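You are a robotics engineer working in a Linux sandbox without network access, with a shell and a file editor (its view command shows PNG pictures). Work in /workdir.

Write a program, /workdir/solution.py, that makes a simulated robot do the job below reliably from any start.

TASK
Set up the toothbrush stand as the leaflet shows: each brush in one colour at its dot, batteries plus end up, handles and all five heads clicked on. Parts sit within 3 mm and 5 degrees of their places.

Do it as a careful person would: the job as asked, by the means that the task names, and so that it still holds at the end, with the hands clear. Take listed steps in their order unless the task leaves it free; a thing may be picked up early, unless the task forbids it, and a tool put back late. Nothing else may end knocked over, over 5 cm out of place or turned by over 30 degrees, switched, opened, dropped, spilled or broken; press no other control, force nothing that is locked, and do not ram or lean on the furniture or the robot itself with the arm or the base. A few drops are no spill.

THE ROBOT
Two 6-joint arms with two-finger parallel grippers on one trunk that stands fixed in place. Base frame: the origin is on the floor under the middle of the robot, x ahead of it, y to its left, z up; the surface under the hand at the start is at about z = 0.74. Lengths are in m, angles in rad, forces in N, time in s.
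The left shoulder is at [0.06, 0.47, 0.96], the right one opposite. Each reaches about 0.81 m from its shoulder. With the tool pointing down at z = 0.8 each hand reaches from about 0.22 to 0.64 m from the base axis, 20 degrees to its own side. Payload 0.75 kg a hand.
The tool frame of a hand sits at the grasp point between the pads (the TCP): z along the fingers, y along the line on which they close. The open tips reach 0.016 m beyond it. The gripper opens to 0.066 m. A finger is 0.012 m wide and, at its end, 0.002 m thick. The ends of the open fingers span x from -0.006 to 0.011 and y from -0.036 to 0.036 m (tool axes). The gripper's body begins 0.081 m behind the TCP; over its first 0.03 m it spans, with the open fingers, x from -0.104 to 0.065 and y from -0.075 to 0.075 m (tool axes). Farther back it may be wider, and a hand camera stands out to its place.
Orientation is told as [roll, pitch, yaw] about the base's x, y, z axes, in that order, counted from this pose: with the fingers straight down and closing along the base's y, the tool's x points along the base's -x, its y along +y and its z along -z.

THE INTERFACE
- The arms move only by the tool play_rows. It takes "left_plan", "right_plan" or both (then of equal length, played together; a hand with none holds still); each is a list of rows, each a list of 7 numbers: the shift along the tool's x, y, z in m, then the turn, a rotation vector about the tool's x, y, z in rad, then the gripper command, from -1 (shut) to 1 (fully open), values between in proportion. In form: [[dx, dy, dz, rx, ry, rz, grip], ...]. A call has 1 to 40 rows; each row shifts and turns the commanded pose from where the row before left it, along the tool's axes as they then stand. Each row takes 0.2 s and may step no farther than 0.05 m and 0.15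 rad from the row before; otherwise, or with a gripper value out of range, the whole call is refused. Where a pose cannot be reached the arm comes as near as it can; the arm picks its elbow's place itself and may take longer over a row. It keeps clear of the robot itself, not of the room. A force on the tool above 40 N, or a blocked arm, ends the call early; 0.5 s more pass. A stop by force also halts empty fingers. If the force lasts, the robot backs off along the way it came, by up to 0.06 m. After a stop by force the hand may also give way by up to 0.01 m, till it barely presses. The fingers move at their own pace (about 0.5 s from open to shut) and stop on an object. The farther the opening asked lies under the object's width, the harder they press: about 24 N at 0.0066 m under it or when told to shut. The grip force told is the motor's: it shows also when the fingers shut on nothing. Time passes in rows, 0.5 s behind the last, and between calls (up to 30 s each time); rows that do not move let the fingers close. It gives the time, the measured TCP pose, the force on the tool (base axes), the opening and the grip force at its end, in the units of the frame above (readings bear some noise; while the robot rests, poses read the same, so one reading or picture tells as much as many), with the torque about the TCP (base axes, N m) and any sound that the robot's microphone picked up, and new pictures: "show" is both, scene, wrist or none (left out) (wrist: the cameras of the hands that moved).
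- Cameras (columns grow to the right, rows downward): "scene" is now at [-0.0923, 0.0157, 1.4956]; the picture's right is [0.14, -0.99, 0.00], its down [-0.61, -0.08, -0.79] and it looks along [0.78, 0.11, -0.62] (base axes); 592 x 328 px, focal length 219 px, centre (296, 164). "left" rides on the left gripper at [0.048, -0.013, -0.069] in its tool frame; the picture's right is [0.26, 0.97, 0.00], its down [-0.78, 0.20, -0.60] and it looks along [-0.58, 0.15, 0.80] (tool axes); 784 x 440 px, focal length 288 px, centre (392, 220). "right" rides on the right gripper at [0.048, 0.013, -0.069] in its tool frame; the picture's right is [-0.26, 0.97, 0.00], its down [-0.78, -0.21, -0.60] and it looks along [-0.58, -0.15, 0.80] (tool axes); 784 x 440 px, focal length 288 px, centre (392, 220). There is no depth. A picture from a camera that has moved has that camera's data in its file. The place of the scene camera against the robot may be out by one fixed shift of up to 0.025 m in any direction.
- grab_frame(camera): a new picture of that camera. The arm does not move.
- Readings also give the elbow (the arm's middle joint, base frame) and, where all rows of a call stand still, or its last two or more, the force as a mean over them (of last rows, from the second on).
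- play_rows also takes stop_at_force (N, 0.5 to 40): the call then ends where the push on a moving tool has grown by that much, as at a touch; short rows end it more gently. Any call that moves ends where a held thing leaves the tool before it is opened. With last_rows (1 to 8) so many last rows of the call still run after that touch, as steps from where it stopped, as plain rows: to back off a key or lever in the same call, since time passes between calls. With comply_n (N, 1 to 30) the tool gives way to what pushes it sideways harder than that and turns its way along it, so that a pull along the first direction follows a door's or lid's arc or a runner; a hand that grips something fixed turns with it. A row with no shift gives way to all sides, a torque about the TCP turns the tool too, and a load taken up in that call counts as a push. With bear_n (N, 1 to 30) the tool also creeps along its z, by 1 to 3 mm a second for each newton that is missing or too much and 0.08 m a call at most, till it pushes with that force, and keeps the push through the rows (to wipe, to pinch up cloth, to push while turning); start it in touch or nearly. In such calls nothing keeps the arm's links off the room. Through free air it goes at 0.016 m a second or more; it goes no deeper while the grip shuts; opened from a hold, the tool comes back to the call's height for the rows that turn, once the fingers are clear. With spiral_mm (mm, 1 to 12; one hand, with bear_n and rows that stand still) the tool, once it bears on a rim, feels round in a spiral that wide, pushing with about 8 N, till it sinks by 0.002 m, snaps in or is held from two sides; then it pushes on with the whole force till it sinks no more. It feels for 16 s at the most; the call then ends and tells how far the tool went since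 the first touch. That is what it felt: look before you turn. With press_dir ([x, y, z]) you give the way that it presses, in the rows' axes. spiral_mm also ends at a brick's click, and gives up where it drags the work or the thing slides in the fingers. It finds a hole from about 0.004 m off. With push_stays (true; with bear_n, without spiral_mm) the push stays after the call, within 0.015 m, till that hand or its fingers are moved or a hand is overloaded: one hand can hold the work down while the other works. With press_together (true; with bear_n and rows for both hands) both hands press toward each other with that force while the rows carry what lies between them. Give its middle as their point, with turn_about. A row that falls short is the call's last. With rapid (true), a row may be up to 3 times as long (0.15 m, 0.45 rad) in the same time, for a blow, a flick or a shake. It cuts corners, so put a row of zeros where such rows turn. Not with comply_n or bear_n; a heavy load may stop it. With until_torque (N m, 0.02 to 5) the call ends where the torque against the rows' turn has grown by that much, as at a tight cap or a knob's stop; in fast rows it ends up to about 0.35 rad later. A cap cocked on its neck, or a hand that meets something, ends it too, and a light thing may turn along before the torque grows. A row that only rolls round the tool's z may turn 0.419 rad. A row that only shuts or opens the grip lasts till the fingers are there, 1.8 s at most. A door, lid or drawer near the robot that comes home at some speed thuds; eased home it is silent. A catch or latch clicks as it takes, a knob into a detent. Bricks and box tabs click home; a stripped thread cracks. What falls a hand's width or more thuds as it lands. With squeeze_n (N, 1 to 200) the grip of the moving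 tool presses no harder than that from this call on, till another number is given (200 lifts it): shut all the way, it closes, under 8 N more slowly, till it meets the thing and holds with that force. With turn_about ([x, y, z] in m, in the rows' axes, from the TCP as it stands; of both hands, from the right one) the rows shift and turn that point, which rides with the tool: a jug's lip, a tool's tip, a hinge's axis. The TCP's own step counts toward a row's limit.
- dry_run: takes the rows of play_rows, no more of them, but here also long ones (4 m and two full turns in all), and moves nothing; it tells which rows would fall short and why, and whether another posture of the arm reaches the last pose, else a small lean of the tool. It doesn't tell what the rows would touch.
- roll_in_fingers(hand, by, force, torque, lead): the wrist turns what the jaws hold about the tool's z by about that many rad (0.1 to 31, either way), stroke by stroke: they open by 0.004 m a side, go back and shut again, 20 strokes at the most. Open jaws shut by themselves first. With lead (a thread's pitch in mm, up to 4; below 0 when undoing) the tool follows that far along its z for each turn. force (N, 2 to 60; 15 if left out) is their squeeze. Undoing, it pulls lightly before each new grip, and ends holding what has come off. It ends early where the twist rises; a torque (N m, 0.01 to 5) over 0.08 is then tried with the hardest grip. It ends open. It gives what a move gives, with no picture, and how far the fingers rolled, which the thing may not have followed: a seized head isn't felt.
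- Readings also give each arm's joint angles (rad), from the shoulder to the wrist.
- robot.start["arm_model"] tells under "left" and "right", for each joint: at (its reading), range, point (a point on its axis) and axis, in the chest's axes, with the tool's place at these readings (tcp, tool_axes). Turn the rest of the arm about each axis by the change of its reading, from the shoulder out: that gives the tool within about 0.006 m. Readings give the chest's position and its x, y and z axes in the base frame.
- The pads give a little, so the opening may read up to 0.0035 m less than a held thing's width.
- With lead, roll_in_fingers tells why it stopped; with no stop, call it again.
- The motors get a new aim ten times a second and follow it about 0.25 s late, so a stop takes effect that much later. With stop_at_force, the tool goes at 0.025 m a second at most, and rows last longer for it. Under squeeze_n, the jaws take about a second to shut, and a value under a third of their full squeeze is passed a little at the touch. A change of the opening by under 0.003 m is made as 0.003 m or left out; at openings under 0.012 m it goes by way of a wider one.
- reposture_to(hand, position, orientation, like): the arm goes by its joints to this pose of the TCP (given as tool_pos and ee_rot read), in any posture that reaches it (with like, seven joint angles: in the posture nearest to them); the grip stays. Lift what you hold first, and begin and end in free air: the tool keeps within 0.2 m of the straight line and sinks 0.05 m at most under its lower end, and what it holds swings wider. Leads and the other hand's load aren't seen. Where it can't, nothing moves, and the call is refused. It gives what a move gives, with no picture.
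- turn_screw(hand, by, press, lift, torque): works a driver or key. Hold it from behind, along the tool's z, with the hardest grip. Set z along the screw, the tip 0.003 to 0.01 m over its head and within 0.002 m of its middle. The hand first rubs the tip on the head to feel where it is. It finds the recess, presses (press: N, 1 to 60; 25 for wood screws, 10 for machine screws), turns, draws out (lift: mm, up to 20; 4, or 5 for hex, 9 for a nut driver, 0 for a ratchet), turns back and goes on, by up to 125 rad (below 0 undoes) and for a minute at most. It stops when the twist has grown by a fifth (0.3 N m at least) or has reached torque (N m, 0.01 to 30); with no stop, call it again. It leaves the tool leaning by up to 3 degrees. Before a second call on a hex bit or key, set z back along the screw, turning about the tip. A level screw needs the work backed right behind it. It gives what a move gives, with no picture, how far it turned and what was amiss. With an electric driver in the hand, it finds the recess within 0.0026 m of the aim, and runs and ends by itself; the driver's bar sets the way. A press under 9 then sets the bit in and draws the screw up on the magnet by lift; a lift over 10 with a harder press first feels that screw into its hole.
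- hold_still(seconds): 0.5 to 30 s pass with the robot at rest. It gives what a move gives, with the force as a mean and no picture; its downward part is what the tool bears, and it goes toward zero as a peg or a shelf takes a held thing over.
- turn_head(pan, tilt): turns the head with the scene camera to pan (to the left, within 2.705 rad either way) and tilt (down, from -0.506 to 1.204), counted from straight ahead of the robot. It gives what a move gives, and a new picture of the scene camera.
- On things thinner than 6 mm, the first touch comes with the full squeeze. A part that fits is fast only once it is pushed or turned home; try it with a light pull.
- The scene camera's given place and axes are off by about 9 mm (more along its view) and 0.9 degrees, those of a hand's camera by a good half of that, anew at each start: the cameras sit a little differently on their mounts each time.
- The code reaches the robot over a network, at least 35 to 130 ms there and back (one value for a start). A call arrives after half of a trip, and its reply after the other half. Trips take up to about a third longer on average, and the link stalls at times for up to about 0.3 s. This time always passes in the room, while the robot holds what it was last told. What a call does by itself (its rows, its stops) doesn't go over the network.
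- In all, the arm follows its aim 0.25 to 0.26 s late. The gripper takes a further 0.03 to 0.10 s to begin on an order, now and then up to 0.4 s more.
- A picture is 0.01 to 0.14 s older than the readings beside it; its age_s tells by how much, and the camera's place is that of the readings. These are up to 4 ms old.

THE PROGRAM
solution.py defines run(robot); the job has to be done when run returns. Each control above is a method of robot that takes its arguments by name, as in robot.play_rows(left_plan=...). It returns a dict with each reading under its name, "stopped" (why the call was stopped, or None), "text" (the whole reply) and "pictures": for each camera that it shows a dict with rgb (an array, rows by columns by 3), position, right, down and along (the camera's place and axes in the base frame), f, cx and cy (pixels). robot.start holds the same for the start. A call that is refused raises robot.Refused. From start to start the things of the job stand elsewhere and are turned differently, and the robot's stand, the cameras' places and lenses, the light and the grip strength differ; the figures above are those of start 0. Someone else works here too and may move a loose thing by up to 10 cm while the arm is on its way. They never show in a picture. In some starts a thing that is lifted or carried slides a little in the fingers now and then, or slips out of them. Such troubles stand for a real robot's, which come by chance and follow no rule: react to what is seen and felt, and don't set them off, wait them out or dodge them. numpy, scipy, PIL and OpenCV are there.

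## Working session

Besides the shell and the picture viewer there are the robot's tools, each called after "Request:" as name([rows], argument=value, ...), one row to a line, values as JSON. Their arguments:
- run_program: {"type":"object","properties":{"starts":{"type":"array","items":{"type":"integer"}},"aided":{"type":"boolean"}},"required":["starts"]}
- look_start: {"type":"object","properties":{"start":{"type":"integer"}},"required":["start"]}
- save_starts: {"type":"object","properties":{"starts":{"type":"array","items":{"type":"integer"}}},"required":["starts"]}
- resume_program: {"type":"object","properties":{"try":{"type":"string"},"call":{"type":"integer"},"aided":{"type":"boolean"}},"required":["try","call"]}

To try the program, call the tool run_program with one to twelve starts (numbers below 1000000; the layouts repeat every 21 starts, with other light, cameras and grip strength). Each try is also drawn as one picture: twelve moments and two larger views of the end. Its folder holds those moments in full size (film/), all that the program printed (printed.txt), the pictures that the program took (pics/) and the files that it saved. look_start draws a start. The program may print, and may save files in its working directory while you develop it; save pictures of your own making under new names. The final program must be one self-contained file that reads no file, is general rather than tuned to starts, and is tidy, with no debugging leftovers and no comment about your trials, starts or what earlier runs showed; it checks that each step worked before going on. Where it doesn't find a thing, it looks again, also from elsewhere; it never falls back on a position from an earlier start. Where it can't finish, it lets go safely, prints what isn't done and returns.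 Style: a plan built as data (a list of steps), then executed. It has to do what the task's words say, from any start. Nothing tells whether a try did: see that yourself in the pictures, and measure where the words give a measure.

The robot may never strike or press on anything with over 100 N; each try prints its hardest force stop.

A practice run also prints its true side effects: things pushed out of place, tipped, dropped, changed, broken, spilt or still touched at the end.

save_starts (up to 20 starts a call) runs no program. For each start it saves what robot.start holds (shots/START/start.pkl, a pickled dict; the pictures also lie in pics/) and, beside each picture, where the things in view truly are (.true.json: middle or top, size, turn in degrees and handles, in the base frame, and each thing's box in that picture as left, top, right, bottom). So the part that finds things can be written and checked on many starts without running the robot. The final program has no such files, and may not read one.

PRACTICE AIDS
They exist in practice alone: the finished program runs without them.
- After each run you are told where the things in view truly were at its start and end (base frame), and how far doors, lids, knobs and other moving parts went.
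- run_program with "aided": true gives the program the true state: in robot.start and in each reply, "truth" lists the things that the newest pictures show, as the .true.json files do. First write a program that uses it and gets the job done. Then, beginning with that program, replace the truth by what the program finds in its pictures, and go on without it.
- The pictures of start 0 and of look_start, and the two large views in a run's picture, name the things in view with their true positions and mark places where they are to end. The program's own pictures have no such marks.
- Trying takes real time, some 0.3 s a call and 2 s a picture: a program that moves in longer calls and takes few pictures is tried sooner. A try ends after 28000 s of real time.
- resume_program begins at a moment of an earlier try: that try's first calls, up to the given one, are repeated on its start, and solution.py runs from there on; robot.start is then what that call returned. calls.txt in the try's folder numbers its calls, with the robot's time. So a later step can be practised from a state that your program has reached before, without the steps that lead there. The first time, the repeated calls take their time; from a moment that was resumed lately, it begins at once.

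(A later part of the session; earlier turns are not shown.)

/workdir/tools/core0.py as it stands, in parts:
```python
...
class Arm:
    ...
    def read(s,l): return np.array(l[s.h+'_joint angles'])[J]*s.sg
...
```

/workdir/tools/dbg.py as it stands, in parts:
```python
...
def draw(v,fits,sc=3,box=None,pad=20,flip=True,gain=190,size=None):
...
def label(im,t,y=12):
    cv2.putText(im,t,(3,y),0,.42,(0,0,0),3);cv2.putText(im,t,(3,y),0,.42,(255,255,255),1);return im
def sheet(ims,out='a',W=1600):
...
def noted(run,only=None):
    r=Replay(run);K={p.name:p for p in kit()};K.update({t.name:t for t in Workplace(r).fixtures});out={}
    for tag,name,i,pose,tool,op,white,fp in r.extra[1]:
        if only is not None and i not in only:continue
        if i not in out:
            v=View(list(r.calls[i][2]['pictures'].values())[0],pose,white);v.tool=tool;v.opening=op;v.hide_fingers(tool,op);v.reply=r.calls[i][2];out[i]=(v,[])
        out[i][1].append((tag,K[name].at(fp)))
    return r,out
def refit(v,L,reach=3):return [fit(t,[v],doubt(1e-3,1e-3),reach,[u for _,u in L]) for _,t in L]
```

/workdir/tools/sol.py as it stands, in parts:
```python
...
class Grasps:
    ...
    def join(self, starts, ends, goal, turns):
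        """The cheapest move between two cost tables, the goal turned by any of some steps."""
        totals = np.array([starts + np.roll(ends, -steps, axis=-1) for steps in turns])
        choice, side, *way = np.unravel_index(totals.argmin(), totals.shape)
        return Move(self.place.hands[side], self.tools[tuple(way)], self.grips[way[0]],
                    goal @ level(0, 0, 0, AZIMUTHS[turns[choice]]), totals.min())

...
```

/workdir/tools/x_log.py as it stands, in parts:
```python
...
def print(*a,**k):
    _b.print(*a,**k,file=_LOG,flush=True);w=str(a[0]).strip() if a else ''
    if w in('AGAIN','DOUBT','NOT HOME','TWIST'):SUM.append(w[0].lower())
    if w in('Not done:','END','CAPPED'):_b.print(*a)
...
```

```bash
cd /workdir; cat tools/t12.py tools/t20.py tools/t19.py tools/s.sh; sed -n 1,200p tools/dbg.py | head -90
```

```text
from dbg import *
import sys
r,N=noted(sys.argv[1],[int(a) for a in sys.argv[2:] if a!='-z']);box=(152,40,632,400) if '-z' not in sys.argv else (272,110,512,350)
sheet([label(draw(N[j][0],refit(*N[j]),box=box,size=(530,530)),str(j)) for j in [int(a) for a in sys.argv[2:] if a!='-z']])
from dbg import *
import sys
r=Replay(sys.argv[1]);lo,hi=map(int,sys.argv[2:4]);step=int(sys.argv[4]) if len(sys.argv)>4 else 1
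I=[(i,x) for c,l,x,i in r.shots if lo<=i<=hi][::step][:8]
sheet([label(cv2.resize(list(x['pictures'].values())[0]['rgb'][0:400,152:632,::-1][::-1,::-1].copy(),None,fx=.83,fy=.83),str(i)) for i,x in I])
from dbg import *
import sys
r=Replay(sys.argv[1])
for i in range(int(sys.argv[2]),int(sys.argv[3])):
    n,k,x=r.calls[i]
    if n=='grab_frame':print(i,'grab');continue
    s=k.get('hand') or ('left' if 'left_plan' in k else 'right');rows=np.array(k.get(s+'_plan',[[0]*7]))
    print(i,n[:5],s[0],len(rows),'sum',(rows[:,:3].sum(0)*1e3).round(),'pos',np.array(x[s+'_tool_pos']).round(3).tolist(),np.array(x[s+'_ee_rot']).round(2).tolist(),'q',np.array(x[s+'_joint angles'])[READ_JOINTS].round(2).tolist(),'F',np.round(x[s+'_wrist_force']).tolist(),round(x[s+'_opening']*1e3),x.get('heard') or '',(x['stopped'] or '')[:90])
#!/bin/sh
for d in /workdir/runs/$1_*; do echo "== $d"; grep -E "${2:-STEP|TRUE|TROUBLE|AGAIN|drag |DOUBT|NOT H|ENTRY|Not done|END|CAPPED|Error|rror:}" $(ls $d/trace.txt $d/printed.txt 2>/dev/null | tail -1) | sed 's/stand \[.*//; s/  */ /g' | cut -c1-150; done
from sol import *
import json,pickle,time,glob
np.set_printoptions(precision=2,suppress=True,linewidth=190)
MOUNT0={'left':frame([0.0478,-0.0128,-0.0697],turn([-0.5436,-0.4187,1.2645])),'right':frame([0.0478,0.0128,-0.0697],turn([-0.4485,-0.5825,1.7595]))}
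OFF={'left':np.array([13.93,7.22,1.53,-25.42,14.93,33.08])*1e-3,'right':np.array([30.83,-3.47,-2.36,-75.26,-20.06,29.41])*1e-3}
MO={'left':np.array([-2.41,-5.92,4.3,7.03,-4.31,1.94])*1e-3,'right':np.array([-0.03,-0.71,1.73,-1.4,-1.3,1.19])*1e-3}
SH={'left':np.array([2.08,-.99,2.4])*1e-3,'right':np.array([-.14,0,-4.87])*1e-3}
def told(d): return frame(d['position'],Rotation.from_matrix(np.array([d['right'],d['down'],d['along']]).T).as_matrix())
def load17(n,run='010_start17'):
    h=n.split('_')[1];d=json.load(open(f'/workdir/runs/{run}/pics/{n}.json'));d['rgb']=cv2.imread(f'/workdir/runs/{run}/pics/{n}.png')[...,::-1]
    a=Arm(h);T=shifted(a.tool(a.joints(told(d)@invert(MOUNT0[h]))+OFF[h]),SH[h]);v=View(d,T@nudged(MOUNT0[h],MO[h]),np.ones(3)*195);v.hide_fingers(T,.066);v.tool=T;return v
def draw(v,fits,sc=3,box=None,pad=20,flip=True,gain=190,size=None):
    im=np.clip((v.raw/v.white)[...,::-1]*gain*1.2,0,255).astype('u1');im[v.free==0]=im[v.free==0]//2+np.array([50,0,50],'u1')
    if not isinstance(fits,list):fits=[fits]
    O=[(f,o) for f in fits for o in f.outlines if o.view is v]
    if box is None:
        u=np.vstack([v.pixels(carry(f.pose,o.points)) for f,o in O]+[np.zeros((0,2))])
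        box=(0,0,im.shape[1],im.shape[0]) if not len(u) else (*np.maximum(u.min(0)-pad,0).astype(int),*np.minimum(u.max(0)+pad,im.shape[1::-1]).astype(int))
    x0,y0,x1,y1=box
    if size:sc=min(size[0]/(x1-x0),size[1]/(y1-y0))
    im=cv2.resize(im[y0:y1,x0:x1],None,fx=sc,fy=sc,interpolation=cv2.INTER_CUBIC)
    P=lambda u:tuple(np.round((u-[x0,y0]+.5)*sc-.5).astype(int))
    for f,o in O:
        u=v.pixels(carry(f.pose,o.points));e=o.misfit(f.pose)[0]
        for a,b,w,r in zip(u,o.found,o.weight,e):
            if w>.3:cv2.line(im,P(a),P(b),(0,255,255))
            cv2.circle(im,P(a),1,(0,255,0) if w>.3 and abs(r)<1.3 else (0,0,255),-1)
    return im[::-1,::-1].copy() if flip else im
def label(im,t,y=12):
    cv2.putText(im,t,(3,y),0,.42,(0,0,0),3);cv2.putText(im,t,(3,y),0,.42,(255,255,255),1);return im
def sheet(ims,out='a',W=1600):
    rows=[[]]
    for i in ims:
        if sum(j.shape[1] for j in rows[-1])+i.shape[1]>W and rows[-1]:rows.append([])
        rows[-1].append(i)
    R=[]
    for r in rows:
        H=max(i.shape[0] for i in r);R.append(np.hstack([cv2.copyMakeBorder(i,0,H-i.shape[0],0,0,0) for i in r]))
    W=max(r.shape[1] for r in R);cv2.imwrite(f'/workdir/view/{out}.png',np.vstack([cv2.copyMakeBorder(r,0,0,0,W-r.shape[1],0) for r in R]))
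class Lazy(dict):
    def __init__(s,d,f):super().__init__(d);s.f=f
    def __missing__(s,k):
        if k!='rgb':raise KeyError(k)
        return cv2.imread(s.f)[...,::-1].copy()
class Replay:
    Refused=KeyError
    def __init__(s,run):
        s.start,s.calls,s.extra=pickle.load(open(glob.glob(f'/workdir/runs/{run}/log.pkl')[0],'rb'));s.shots=[];last=s.start;s.truth={}
        F=iter(sorted(glob.glob(f'/workdir/runs/{run}/pics/*.png'),key=lambda f:int(f.split('/')[-1].split('_')[0]))[3:])
        for i,(n,k,r) in enumerate(s.calls):
            for c,p in (r.get('pictures') or {}).items():
                if 'rgb' not in p:r['pictures'][c]=Lazy(p,next(F))
        for i,(n,k,r) in enumerate(s.calls):
            if n=='grab_frame':s.shots.append((k['camera'],last,r,i))
            else:last=r
        for r in[s.start]+[c[2] for c in s.calls]:
            for t in r.get('truth') or []:s.truth[(t['name'],tuple(t['centre']))]=t
    def grab_frame(s,camera):return s.cur
    def turn_head(s,**k):return [c[2] for c in s.calls if c[0]=='turn_head'][0]
    def view(s,w,i):
        c,last,r,_=s.shots[i];h=w.hands[c=='right'];h.reply=last;s.cur=r;return h.look()
def recal(r,n=20):
    w=Workplace(r);e=Eyes(w);e.first_glance();it=iter(range(999));lf=w.look_from
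    w.look_from=lambda h,t:r.view(w,next(it));e.calibration.telling=lambda h,tools,p,c:tools[:sum(s[0]==h.side for s in r.shots[:n])]
    V=e.calibrate();return w,e,V
def report(w,r,first=True):
    out=[];T=list(r.truth.values());st=[t for t in T if 'stand' in t['name']][0];off=w.stand.pose[:2,3]-st['centre'][:2]
    for p in w.parts:
        if p.pose is None:out.append('MISSING '+p.name);continue
        c=[t for t in T if (p.kind in t['name'] and (p.colour not in COLOURS or p.colour in t['name']) and 'board' not in t['name'] and (p.kind!='battery' or t['name']=='battery'))]
        if not c:continue
        t=min(c,key=lambda t:length(p.middle-t['centre']));d=(p.middle-t['centre']-np.r_[off,0])*1e3;dy=0 if p.kind in ROUND else wrap(yaw_of(p.pose)/DEG-t['yaw'],180 if p.kind=='hood' else 360)
        if (length(d)>7 or abs(dy)>5 or p.upright!=(t['tilt']<10)) and not(p.kind=='head' and len(c)<5 and length(d)>30):out.append(f"{p.name} {d.round()} yaw{dy:.0f} up{p.upright}")
    return out
def cached(run,n=24):
    import os
    f=f'/tmp/cal_{run}.pkl';r=Replay(run)
    if not os.path.exists(f):
        w,e,V=recal(r,n);pickle.dump((e.calibration.errors,e.calibration.places,[h.white for h in w.hands],w.leaflet.pose),open(f,'wb'))
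    er,pl,wh,lf=pickle.load(open(f,'rb'));w=Workplace(r);e=Eyes(w);e.calibration.errors=er;e.calibration.places=pl;w.stand.pose=e.calibration.place;w.leaflet.pose=lf
    for h,x,a in zip(w.hands,er,wh):h.arm.offsets=x[:6].copy();h.mount=nudged(CAMERA_MOUNT[h.side],x[6:]);h.white=a
    return r,w,e,[r.view(w,i) for i in range(len(r.shots))]
def hsb(rgb):
    red,green,blue=np.moveaxis(rgb,-1,0);total=red+green+blue+0.08
    warm,yellow=(red-(green+blue)/2)/total,0.866*(green-blue)/total
    return np.stack([(np.degrees(np.arctan2(yellow,warm))+80)%360-80,np.hypot(warm,yellow),rgb.max(-1)],-1)
def truething(w,t):
    n=t['name'];k=[p for p in w.parts if p.kind in n and (p.colour not in COLOURS or p.colour in n) and (p.kind!='battery' or n=='battery')]
    if not k or 'board' in n:return None
    p=k[0];R=level(0,0,0,t['yaw']*DEG);return p.at(shifted(R,np.array(t['centre'])-carry(R,p.shape.middle)))
```

```bash
cd /workdir/tools; python t12.py 029_start44 808 812 820 835 836 852 -z 2>&1 | tail -3; grep -n "def noted" -A22 dbg.py
```

```text
126:def noted(run,only=None):
127-    r=Replay(run);K={p.name:p for p in kit()};K.update({t.name:t for t in Workplace(r).fixtures});out={}
128-    for tag,name,i,pose,tool,op,white,fp in r.extra[1]:
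129-        if only is not None and i not in only:continue
130-        if i not in out:
131-            v=View(list(r.calls[i][2]['pictures'].values())[0],pose,white);v.tool=tool;v.opening=op;v.hide_fingers(tool,op);v.reply=r.calls[i][2];out[i]=(v,[])
132-        out[i][1].append((tag,K[name].at(fp)))
133-    return r,out
134-def refit(v,L,reach=3):return [fit(t,[v],doubt(1e-3,1e-3),reach,[u for _,u in L]) for _,t in L]
```

View /workdir/view/a.png

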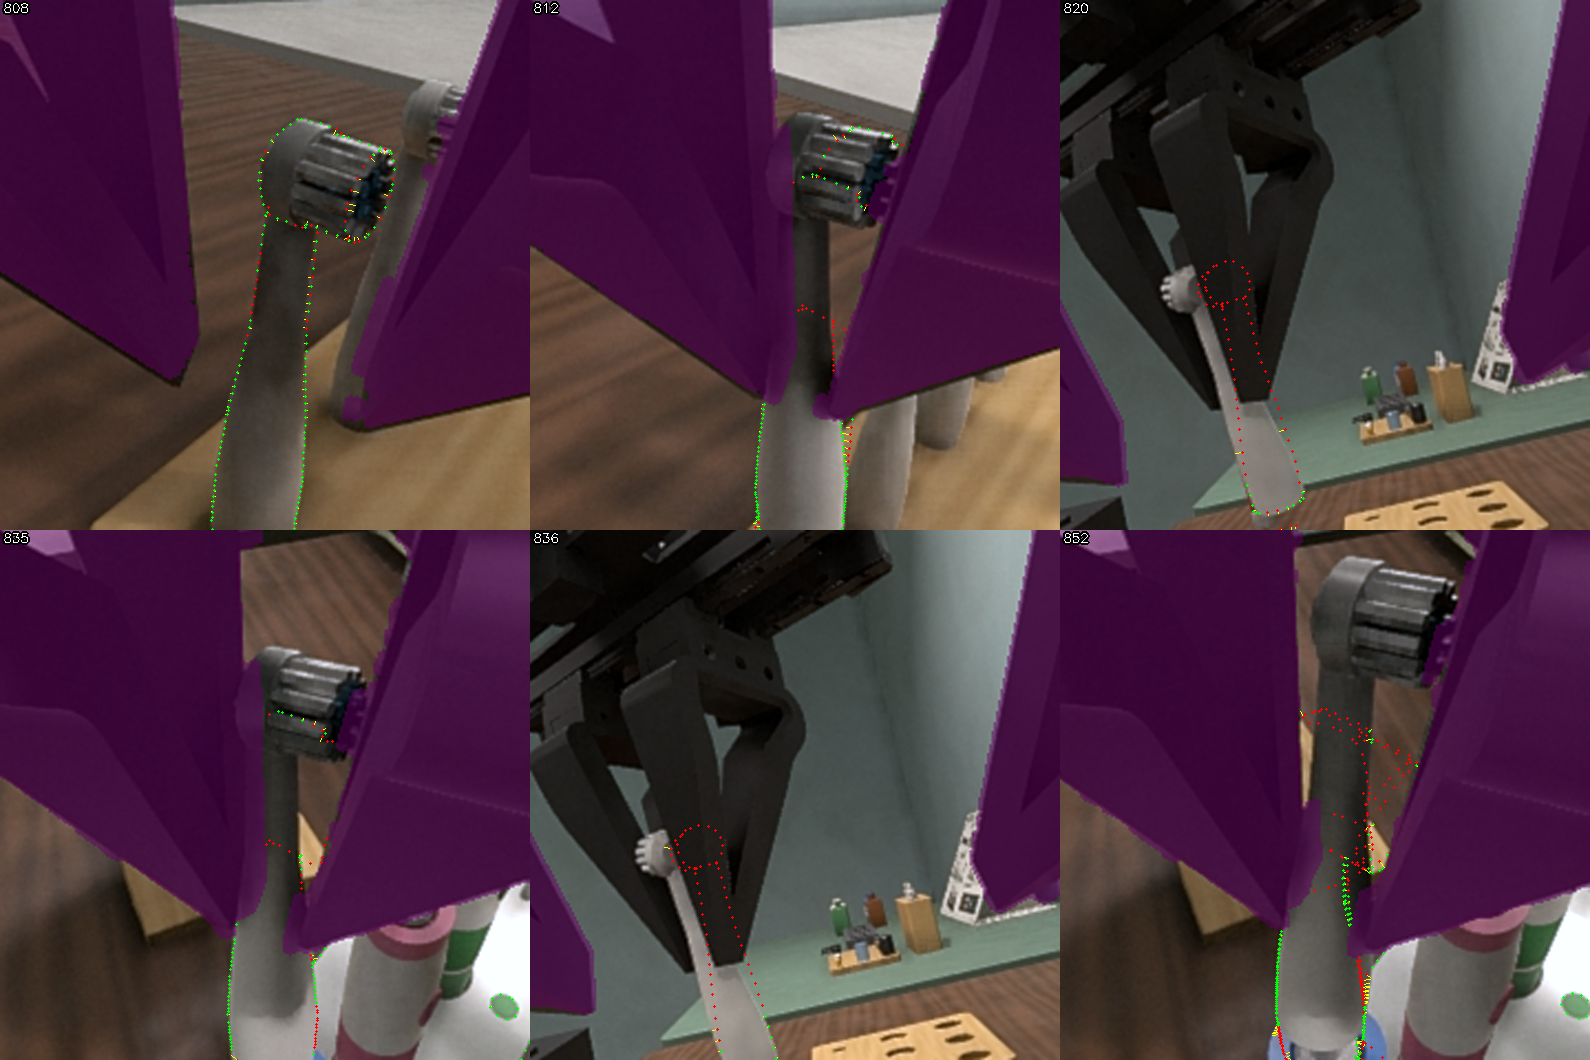

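```bash
cd /workdir; cat > tools/t31.py <<'E'
import re,glob,sys
for f in sorted(glob.glob(f'/workdir/runs/{sys.argv[1]}*/trace.txt')):
    L=open(f).read().split('\n');held=None;prev=''
    out=[];n=0
    for i,l in enumerate(L):
        m=re.match(r'\s+\[(\d+)\](held|slip) (.*?) m([\d.]+)/\S+ n(\d+) (.*)',l)
        if l.startswith('STEP'):n=0
        if not m:continue
        if m[2]=='held':held=m;best=float(m[4]);n+=1
        elif float(m[4])>best+0.12 and float(m[4])>0.42 and n<8:
            best=float(m[4]);out.append(f"  {m[1]} #{n} {m[3]} {held[4]}->{m[4]} "+re.sub(r'\s+',' ',m[6]))
    print(f.split('/')[-2]);print('\n'.join(out[:9]))
E
python tools/t31.py 029
```

```text
029_start42

029_start44
  812 #1 head 0.35->0.77 [-0.8 -3.1 -2.6] [ 1.8 -17. -0.8]
029_start46
  859 #7 head 0.38->0.58 [-1.1 0. -7.9] [-0.2 0. 0. ]
029_start48

029_start50
  1124 #2 cup 0.16->0.89 [ 19.1 -4.5 -18.1] [ 2.9 24.2 -2.8]
  1348 #2 cup 0.09->0.69 [ 21.7 -4.3 -15.5] [ 2.4 25.8 -2.9]
  1355 #4 cup 0.40->1.00 [-5.3 0.5 -6.8] [-0.1 0.4 0.1]
  1629 #2 cup 0.06->0.65 [ 22. -5.3 -13.8] [ 3.2 25. -3.4]
  1638 #4 cup 0.38->0.52 [-7.3 1.1 -6.9] [-0.4 0. 0.6]
  1915 #2 cup 0.14->0.53 [12.9 -3.9 -7.2] [ 2.7 14.2 -2.4]
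  2156 #2 cup 0.09->0.51 [ 19.1 -5. -12.9] [ 3.5 23.5 -2.9]
029_start51

029_start53

029_start54
  290 #4 battery 0.37->0.54 [-33.7 -1.1 4.3] [ 0.3 -35.1 0.1]
029_start55
  999 #2 hood 0.14->0.60 [-82.5 5.3 17.9] [ -2. -76.7 6.9]
029_start57
  1289 #2 cup 0.38->0.52 [-75.8 -5.7 -16.1] [ 0.3 -74.5 0.8]
029_start58
  901 #1 head 0.21->0.57 [-12. 2.5 2.5] [ -2. -19.4 0.4]
  1173 #2 tube 0.37->0.58 [-136.1 0.5 -33.5] [ 0.5 -94.4 0.2]
029_start59
  1003 #2 tube 0.39->0.62 [-89.9 2.8 -43.7] [ -0.9 -61.8 -0.5]
```

```bash
cd /workdir; cat src/40_vision.py
```

```text
# ------------------------------------------------------------------ vision

CLIPPED = 250
EDGE_SPACING = 4
# Colour: hue from, hue to (degrees), then ramps for saturation up, saturation
# down, brightness up and brightness down; brightness is 1 for the lit stand.
ANY = (-2, -1)
NEVER = (9, 8)
PALETTE = {
    "red": (-3, 17, (0.19, 0.27), NEVER, (0.08, 0.14), NEVER),
    "pink": (-62, -3, (0.06, 0.10), NEVER, (0.08, 0.14), NEVER),
    "green": (92, 165, (0.08, 0.13), NEVER, (0.06, 0.12), NEVER),
    "blue": (195, 232, (0.13, 0.19), NEVER, (0.06, 0.12), NEVER),
    "yellow": (34, 58, (0.22, 0.28), NEVER, (0.08, 0.14), NEVER),
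    "wood": (28, 52, (0.07, 0.11), (0.29, 0.24), (0.30, 0.45), NEVER),
    "table": (8, 29, (0.03, 0.06), (0.3, 0.25), (0.05, 0.1), (0.95, 0.8)),
    "clear": (175, 245, (0.01, 0.035), (0.22, 0.17), (0.15, 0.25), NEVER),
    "white": (-360, 360, ANY, (0.11, 0.06), (0.25, 0.45), NEVER),
    "side": (-360, 360, ANY, (0.11, 0.06), (0.25, 0.45), NEVER),
    "steel": (-360, 360, ANY, (0.13, 0.07), (0.08, 0.2), NEVER),
    "black": (-360, 360, ANY, (0.14, 0.08), ANY, (0.36, 0.22)),
    "finger": (-360, 360, ANY, NEVER, ANY, (0.5, 0.25)),
    "shade": (-360, 360, ANY, NEVER, ANY, NEVER),
}


def likeness(rgb, colour, lenient=False):
    """How much, from 0 to 1, white-balanced pixels look like a colour.

    A lenient rating allows for glare, shade and light thrown back by other things.
    """
    low, high, *ramps = PALETTE[colour]
    if lenient:
        ramps = np.array(ramps) * [[0.5], [1.4], [0.5], [1.5]]
    red, green, blue = np.moveaxis(rgb, -1, 0)
    total = red + green + blue + 0.08
    warm, yellow = (red - (green + blue) / 2) / total, 0.866 * (green - blue) / total
    hue = (np.degrees(np.arctan2(yellow, warm)) + 80) % 360 - 80
    saturation, brightness = np.hypot(warm, yellow), rgb.max(-1)
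    score = ramp(np.minimum(hue - low, high - hue), -3, 3)
    for value, ends in zip((saturation, saturation, brightness, brightness), ramps):
        score = score * ramp(value, *ends)
    return score.astype(np.float32)


class View:
    """A picture with the pose of its camera."""

    def __init__(self, picture, pose, white):
        self.picture, self.raw, self.white = picture, picture["rgb"], white.astype(np.float32)
        self.focal = picture["f"]
        self.centre = np.array([picture["cx"], picture["cy"]]) - 0.5
        self.pose = pose
        self.free = np.zeros(self.raw.shape[:2], np.uint8)
        self.free[2:-2, 2:-2] = 1

    @property
    def eye(self):
        return self.pose[:3, 3]

    def pixels(self, points):
        local = localise(self.pose, points)
        return local[..., :2] / np.maximum(local[..., 2:], 0.002) * self.focal + self.centre

    def on_plane(self, pixels, z):
        """Where the rays through these pixels come down to a height."""
        flat = (np.asarray(pixels) - self.centre) / self.focal
        rays = np.concatenate([flat, 1 + 0 * flat[..., :1]], -1) @ self.pose[:3, :3].T
        return self.eye + rays * (z - self.eye[2]) / np.minimum(rays[..., 2:], -1e-3)

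    def colours(self, pixels, blur=0):
        """The white-balanced colours at some pixels."""
        raw = sample(cv2.GaussianBlur(self.raw, (0, 0), blur) if blur else self.raw, pixels)
        rgb = raw / self.white
        return np.where(raw < CLIPPED, rgb, rgb.max(-1, keepdims=True))

    def looks(self, colour, pixels):
        """How much some pixels look like a colour."""
        return likeness(self.colours(pixels, 0.7), colour)

    def shows(self, points):
        return sample(self.free, self.pixels(points)) > 0

    def hull(self, points, canvas=None):
        """Paints the convex outline of some points."""
        canvas = np.zeros_like(self.free) if canvas is None else canvas
        corners = np.clip(self.pixels(points), -2e4, 2e4) * 8
        return cv2.fillConvexPoly(canvas, cv2.convexHull(corners.astype(np.int32)), 1, shift=3)

    def hide_fingers(self, tool, opening):
        fingers = np.zeros_like(self.free)
        for side in (-1, 1):
            corners = carry(tool, finger_points(opening, side))
            for first in range(0, len(corners) - 4, 4):
                self.hull(corners[first:first + 8], fingers)
        dark = cv2.dilate(fingers, disc(7))
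        dark[dark > 0] = self.looks("black", np.argwhere(dark)[:, ::-1]) > 0.5
        dark = cv2.morphologyEx(dark, cv2.MORPH_OPEN, disc(2))
        fingers = cv2.erode(fingers, disc(5)) | (cv2.dilate(fingers, disc(5)) & dark)
        self.free &= 1 - cv2.dilate(fingers, disc(2))

    def hide_gripper(self, tool, opening):
        """Leaves out the other hand's fingers and body."""
        self.hide_fingers(tool, opening)
        body = np.array([ball[:3] + ball[3] * way for ball in gripper_balls(opening) if ball[3]
                         for way in (X, Y, Z, -X, -Y, -Z)])
        self.free &= 1 - self.hull(carry(tool, body))


def disc(radius):
    return cv2.getStructuringElement(cv2.MORPH_ELLIPSE, (2 * radius + 1,) * 2)


def sample(image, pixels):
    """The image's values at any pixel positions; zero outside it."""
    count = pixels.size // 2
    grid = np.zeros((count // 256 + 1, 256, 2), np.float32)
    grid.reshape(-1, 2)[:count] = np.clip(pixels, -9, 9999).reshape(-1, 2)
    values = cv2.remap(image, grid, None, cv2.INTER_LINEAR).reshape(-1, *image.shape[2:])
    return values[:count].reshape(pixels.shape[:-1] + image.shape[2:])


def hidden(points, eye, things):
    """Which points lie behind or inside one of the things."""
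    blocked = np.zeros(len(points), bool)
    rays, reach = unit(eye - points), length(eye - points)
    for thing in things:
        along = ((thing.middle - points) * rays).sum(1)
        miss = length(points + rays * along[:, None] - thing.middle)
        live = np.flatnonzero((miss < thing.shape.radius) & ~blocked)
        run = np.maximum(along[live] - thing.shape.radius, 1.2 * MM)
        end = np.minimum(along + thing.shape.radius, reach)
        while len(live):
            gap = thing.distance(points[live] + rays[live] * run[:, None])
            blocked[live[(gap < -0.3 * MM) & (run < end[live])]] = True
            run = run + np.clip(0.7 * gap, 1.5 * MM, 20 * MM)
            going = ~blocked[live] & (run < end[live])
            live, run = live[going], run[going]
    return blocked


class Outline:
    """The visible edge points of a thing in a view, kept in its own or another frame."""

    def __init__(self, view, thing, others=(), relative=np.eye(4)):
        self.view = view
        eye = localise(thing.pose, view.eye)
        spacing = EDGE_SPACING * length(view.eye - thing.middle) / view.focal
        edges = [edge for loft in thing.shape.lofts for edge in loft.outline(eye, spacing)]
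        colours = np.concatenate([[edge[0]] * len(edge[1]) for edge in edges] or [[]])
        points, along, inward = (np.vstack([edge[i] for edge in edges] or [np.zeros((0, 3))])
                                 for i in (1, 2, 3))
        world = carry(thing.pose, points)
        seen = view.shows(world)
        seen[seen] = ~hidden(world[seen], view.eye, [thing, *others])
        self.share = seen.sum() / max(len(seen), 1)
        self.colours, self.points = colours[seen], carry(relative, points[seen])
        self.along, self.inward = (unit(way[seen]) @ relative[:3, :3].T for way in (along, inward))

    def search(self, pose, reach, credit):
        """Looks across each edge, reach pixels either way, for the true edge.

        Credit is what a sharp edge counts for even where its colour is wrong.
        """
        view = self.view
        pixels = view.pixels(carry(pose, self.points))
        along, inward = (view.pixels(carry(pose, self.points + 0.1 * MM * way)) - pixels
                         for way in (self.along, self.inward))
        along = unit(along)
        out = np.c_[-along[:, 1], along[:, 0]]
        self.out = out = out * -np.sign((out * inward).sum(1))[:, None]
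        stride = 0.5 if reach < 8 else 1.0
        offsets = stride * np.arange(-int(reach / stride) - 6, int(reach / stride) + 7)
        line = pixels[:, None] + offsets[:, None] * out[:, None]
        rgb = sum(view.colours(line + k * along[:, None]) for k in (-1, 0, 1)) / 3
        like = np.zeros(rgb.shape[:2])
        for colour in set(self.colours):
            rows = self.colours == colour
            like[rows] = 0.4 * likeness(rgb[rows], colour) + 0.6 * likeness(rgb[rows], colour, True)

        def moved(values, by):
            return values[:, 6 + by:values.shape[1] - 6 + by]

        inside, outside = (sum(moved(like, way * k) for k in (3, 4, 5)) / 3 for way in (-1, 1))
        change = length(moved(rgb, 1) - moved(rgb, -1)) / (length(moved(rgb, 0)) + 0.2)
        free = sample(view.free, line)
        score = (np.sqrt(change) * np.maximum(inside * (1 - 0.6 * outside), credit)
                 * moved(free, -2) * moved(free, 2))
        near = np.exp(-0.5 * (offsets[6:-6] / reach) ** 2)
        best, rows = np.argmax(score * near, axis=1), np.arange(len(pixels))
        window = rgb[rows[:, None], best[:, None] + 6 + np.arange(-4, 5)]
        contrast = unit(window[:, -1] + window[:, -2] - window[:, 0] - window[:, 1])
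        slope = np.maximum((np.diff(window, axis=1) * contrast[:, None]).sum(-1), 0) ** 2
        middle = slope @ np.arange(-3.5, 4) / (slope.sum(1) + 1e-12)
        self.found = pixels + (offsets[best + 6] + stride * middle)[:, None] * out
        rivals = np.where(out @ out.T > 0.7, cdist(self.found, pixels), np.inf)
        own = length(self.found - pixels) < rivals.min(1, initial=np.inf) + 1
        self.weight = ramp(score[rows, best], 0.06, 0.25) * own

    def misfit(self, pose):
        """Pixels from the model's edges to the found ones, and their slope by a nudge."""
        world = carry(pose, self.points)
        local = localise(self.view.pose, world)
        depth = np.maximum(local[:, 2:], 0.002)
        slope = np.c_[self.out, -(self.out * local[:, :2] / depth).sum(1)]
        slope = slope * self.view.focal / depth @ self.view.pose[:3, :3].T
        return (((self.found - self.view.pixels(world)) * self.out).sum(1),
                np.c_[slope, np.cross(world - pose[:3, 3], slope)])


@dataclass
class Fit:
    pose: np.ndarray
    information: np.ndarray
    match: float
    count: int
    share: float
    outlines: list = field(repr=False)
    agreed: np.ndarray = field(repr=False)

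    def agreeing(self, colours, unseen=0):
        """The share of the edges of these colours that the pictures bear out."""
        chosen = np.concatenate([np.isin(outline.colours, colours) for outline in self.outlines])
        return (self.agreed[chosen].sum() + unseen * max(8 - chosen.sum(), 0)) / max(chosen.sum(), 8)

    def merit(self, thing):
        return np.sqrt(self.match * self.agreeing([thing.colour], 0.6 * self.match))


def doubt(shift, tilt, pose=np.eye(4)):
    """Information matrix for spreads (mm, degrees) along a pose's axes."""
    axes = np.kron(np.eye(2), pose[:3, :3])
    spread = np.r_[np.ones(3) * shift * MM, np.ones(3) * tilt * DEG]
    return axes @ np.diag(spread ** -2.0) @ axes.T


def fit(thing, views, prior, reach, others=(), guess=None, riders=(), credit=0):
    """Fits the edges of a thing and its riders to the views, within a prior about its pose."""
    trial = thing.at(thing.pose if guess is None else guess)
    others = [other for other in others if other not in riders and (
        other.shape is not thing.shape or length(other.middle - thing.middle) > 8 * MM)]
    places = [np.eye(4), *(invert(thing.pose) @ rider.pose for rider in riders)]
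    reaches = [reach * 0.6 ** k for k in range(9) if reach * 0.6 ** k > 3] + [3, 2.5]
    for number, reach in enumerate(reaches):
        if number in (0, 2, len(reaches) - 1):
            group = [one.at(trial.pose @ place) for one, place in zip([thing, *riders], places)]
            outlines = [Outline(view, one, [*others, *(two for two in group if two is not one)], place)
                        for view in views for one, place in zip(group, places)]
        for outline in outlines:
            outline.search(trial.pose, reach, credit)
        weight = np.concatenate([outline.weight for outline in outlines])
        scale = max(0.6, reach / 4)
        for _ in range(3):
            errors, slopes = (np.concatenate(parts) for parts in
                              zip(*(outline.misfit(trial.pose) for outline in outlines)))
            trust = weight / (1 + (errors / scale) ** 2) / (1.5 * scale) ** 2
            information = slopes.T @ (slopes * trust[:, None])
            pull = slopes.T @ (trust * errors) + prior @ step_between(trial.pose, thing.pose)
            trial.pose = nudged(trial.pose, np.linalg.solve(information + prior, pull))
    agreed = weight * (np.abs(errors) < 1.3)
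    return Fit(trial.pose, information, agreed.sum() / max(len(agreed), 1), len(agreed),
               max(outline.share for outline in outlines), outlines, agreed)


def track(thing, view, prior, guesses, others=(), riders=()):
    """The best of several fits to one view of a thing that is known to be about there."""
    def worth(found):
        step = step_between(thing.pose, found.pose)
        return found.match + 0.3 * found.agreeing(COLOURS) - 0.01 * step @ prior @ step

    return max((fit(thing, [view], prior, reach, others, guess, riders, 0.3 * (reach < 7))
                for guess, reach in guesses), key=worth)


def evidence(views, colour, points):
    """From -1 (something else) over 0 (unseen) to 1 (that colour) for each point."""
    total, seen = np.zeros((2, *points.shape[:-1]))
    for view in views:
        shown = view.shows(points)
        weight = (0.35 / length(points[shown] - view.eye)) ** 2
        total[shown] += weight * (2 * view.looks(colour, view.pixels(points[shown])) - 1)
        seen[shown] += weight
    return ((total - 0.05) / (seen + 0.1)).astype(np.float32)


class Ground:
    """A map of the table seen from above."""

    def __init__(self, xs, ys, cell):
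        self.cell = cell
        self.xy = np.stack(np.meshgrid(np.arange(*xs, cell), np.arange(*ys, cell),
                                       indexing="ij"), -1)

    def at(self, z):
        return np.dstack([self.xy, z + 0 * self.xy[..., 0]])

    def evidence(self, views, colour, z):
        return evidence(views, colour, self.at(z))

    def best_place(self, layers, yaws, span):
        """The (score, x, y, yaw) at which patterns best match their evidence.

        A layer is an evidence map and a function giving weights at local points.
        """
        half = int(span / self.cell)
        steps = np.arange(-half, half + 1) * self.cell
        grid = np.stack(np.meshgrid(steps, steps, [0], indexing="ij"), -1)[:, :, 0]
        best = (-np.inf,)
        for yaw in yaws:
            local, score = grid @ turn(Z * yaw), 0
            for signs, pattern in layers:
                weights = pattern(local).astype(np.float32)
                score = score + cv2.filter2D(signs, -1, weights / np.abs(weights).sum(),
                                             borderType=cv2.BORDER_CONSTANT) / len(layers)
            cell = np.unravel_index(score.argmax(), score.shape)
            best = max(best, (score[cell], *self.xy[cell], yaw))
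        return best


def slab_pattern(shape, rim=0.02):
    """Weights for a slab's top: for its colour within, against it all round."""
    def pattern(points):
        gap = shape.distance(points + Z * shape.height)
        return 1.0 * (gap <= 0) - (gap > 4 * MM) * (gap < rim)
    return pattern


def spot_pattern(x, y, radius):
    return lambda points: 1.0 * (length(points - [x, y, 0]) < radius)
```

```bash
cd /workdir/tools; cat > t32.py <<'E'
from dbg import *
import sys
ims=[]
for a in sys.argv[1:]:
    run,js=a.split(':');js=[int(j) for j in js.split(',')]
    r,N=noted(run,js)
    for j in js:
        ims.append(label(draw(N[j][0],refit(*N[j]),box=(152,0,632,440),size=(400,400)),f'{run[-2:]} {j}'))
sheet(ims)
E
grep -hE "^\s+\[(9[89].|100.)\](held|slip)" ../runs/029_start55/trace.txt | head -5;  grep -hE "^\s+\[(12[789].)\](held|slip)" ../runs/029_start57/trace.txt | head -5; grep -hE "^\s+\[(11[67].)\](held|slip)" ../runs/029_start58/trace.txt | head -5; grep -hE "^\s+\[(99.|100.)\](held|slip)" ../runs/029_start59/trace.txt | head -5; grep -hE "^\s+\[(11[12].)\](held|slip)" ../runs/029_start50/trace.txt | head -5;  grep -hE "^\s+\[(2[789].)\](held|slip)" ../runs/029_start54/trace.txt | head -9
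```

```text
  [994]held hood m0.72/0.72 n92 [-0.6 -0.1  0.3] [-0.  -0.2  0.8]
  [999]held hood m0.14/0.14 n126 [3.1 0.3 2.6] [-0.5 -0.8 -1.8]
  [999]slip hood m0.15/0.15 n167 [-24.4  -1.   14.3] [  1.8 -24.8   1.7]
  [999]slip hood m0.60/0.60 n160 [-82.5   5.3  17.9] [ -2.  -76.7   6.9]
  [1004]held hood m0.69/0.69 n156 [ 2.6 -1.9  1.6] [-0.7  1.   3.1]
  [1285]held cup m0.83/0.83 n126 [ 1.6 -0.5 -0.2] [ 0.1  0.8 -0.1]
  [1289]held cup m0.38/0.38 n128 [-0.2  0.2  0.9] [-0.1 -0.1  0.1]
  [1289]slip cup m0.23/0.23 n129 [-2.   0.7  2.4] [-0.6 -1.9  0.4]
  [1289]slip cup m0.52/0.52 n153 [-75.8  -5.7 -16.1] [  0.3 -74.5   0.8]
  [1292]held cup m0.62/0.62 n151 [-0.2 -0.3  0.4] [-0.4  0.2 -1.2]
  [1168]held tube m0.63/0.65 n134 [-2.9  1.6  2. ] [-0.8  1.6  0.5]
  [1173]held tube m0.37/0.37 n93 [ 3.6 -2.4 -3.5] [ 1.5 -1.7 -1. ]
  [1173]slip tube m0.36/0.37 n122 [-8.7 -6.4  7.4] [ 1.2  7.1 -0.9]
  [1173]slip tube m0.58/0.63 n109 [-136.1    0.5  -33.5] [  0.5 -94.4   0.2]
  [1177]held tube m0.60/0.63 n111 [-0.   0.6 -0.8] [-0.   0.6 -0.1]
  [1000]held tube m0.82/0.83 n175 [-0.3 -0.6  7.9] [0.1 2.1 0. ]
  [1003]held tube m0.39/0.33 n176 [ 1.   0.4 -1.1] [ 0.4 -0.8 -0. ]
  [1003]slip tube m0.43/0.48 n162 [-16.2  -0.7   5.7] [-0.  -7.8  0. ]
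  [1003]slip tube m0.62/0.62 n72 [-89.9   2.8 -43.7] [ -0.9 -61.8  -0.5]
  [1006]held tube m0.39/0.31 n178 [ 0.   0.  -0.3] [-0.  0.  0.]
  [1119]held cup m0.78/0.78 n131 [-0.4  0.4 -0.1] [-0.2 -0.3  0.1]
  [1124]held cup m0.16/0.16 n124 [ 1.4 -0.7 -0.8] [-0.  -0.1  0.1]
  [1124]slip cup m0.89/0.89 n105 [ 19.1  -4.5 -18.1] [ 2.9 24.2 -2.8]
  [1127]held cup m0.87/0.87 n105 [ 0. -0. -0.] [ 0.  0. -0.]
  [278]held battery m0.81/0.88 n92 [ 0.2 -1.4 -0.6] [ 1.2 -0.3 -0.2]
  [282]held battery m0.51/0.60 n93 [0.4 0.5 0.2] [-0.6  0.7  0.1]
  [282]slip battery m0.54/0.69 n91 [ 0.6 -0.9 -0. ] [ 1.4  0.8 -0.3]
  [282]slip battery m0.63/0.00 n50 [-34.8  -0.7   6.2] [ -0.6 -35.4  -0.2]
  [286]held battery m0.45/0.55 n93 [ 0.1  0.1 -0. ] [-0.2  0.1  0. ]
  [286]slip battery m0.48/0.62 n92 [ 0.5 -1.3 -0.1] [ 1.7  0.6 -0.5]
  [286]slip battery m0.54/0.23 n67 [-33.6  -1.    4.4] [  0.2 -35.    0.1]
  [290]held battery m0.37/0.48 n73 [-0.6  0.2 -0.1] [-0.1 -0.8  0. ]
  [290]slip battery m0.41/0.54 n73 [-1.  -1.7  0.1] [ 2.4 -1.3 -0.3]
```

```bash
cd /workdir/tools; python t32.py 029_start55:994,999 029_start57:1285,1289 029_start58:1168,1173 029_start59:1000,1003 029_start50:1119,1124 029_start54:290 029_start58:901
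```

```text
(no output)
```

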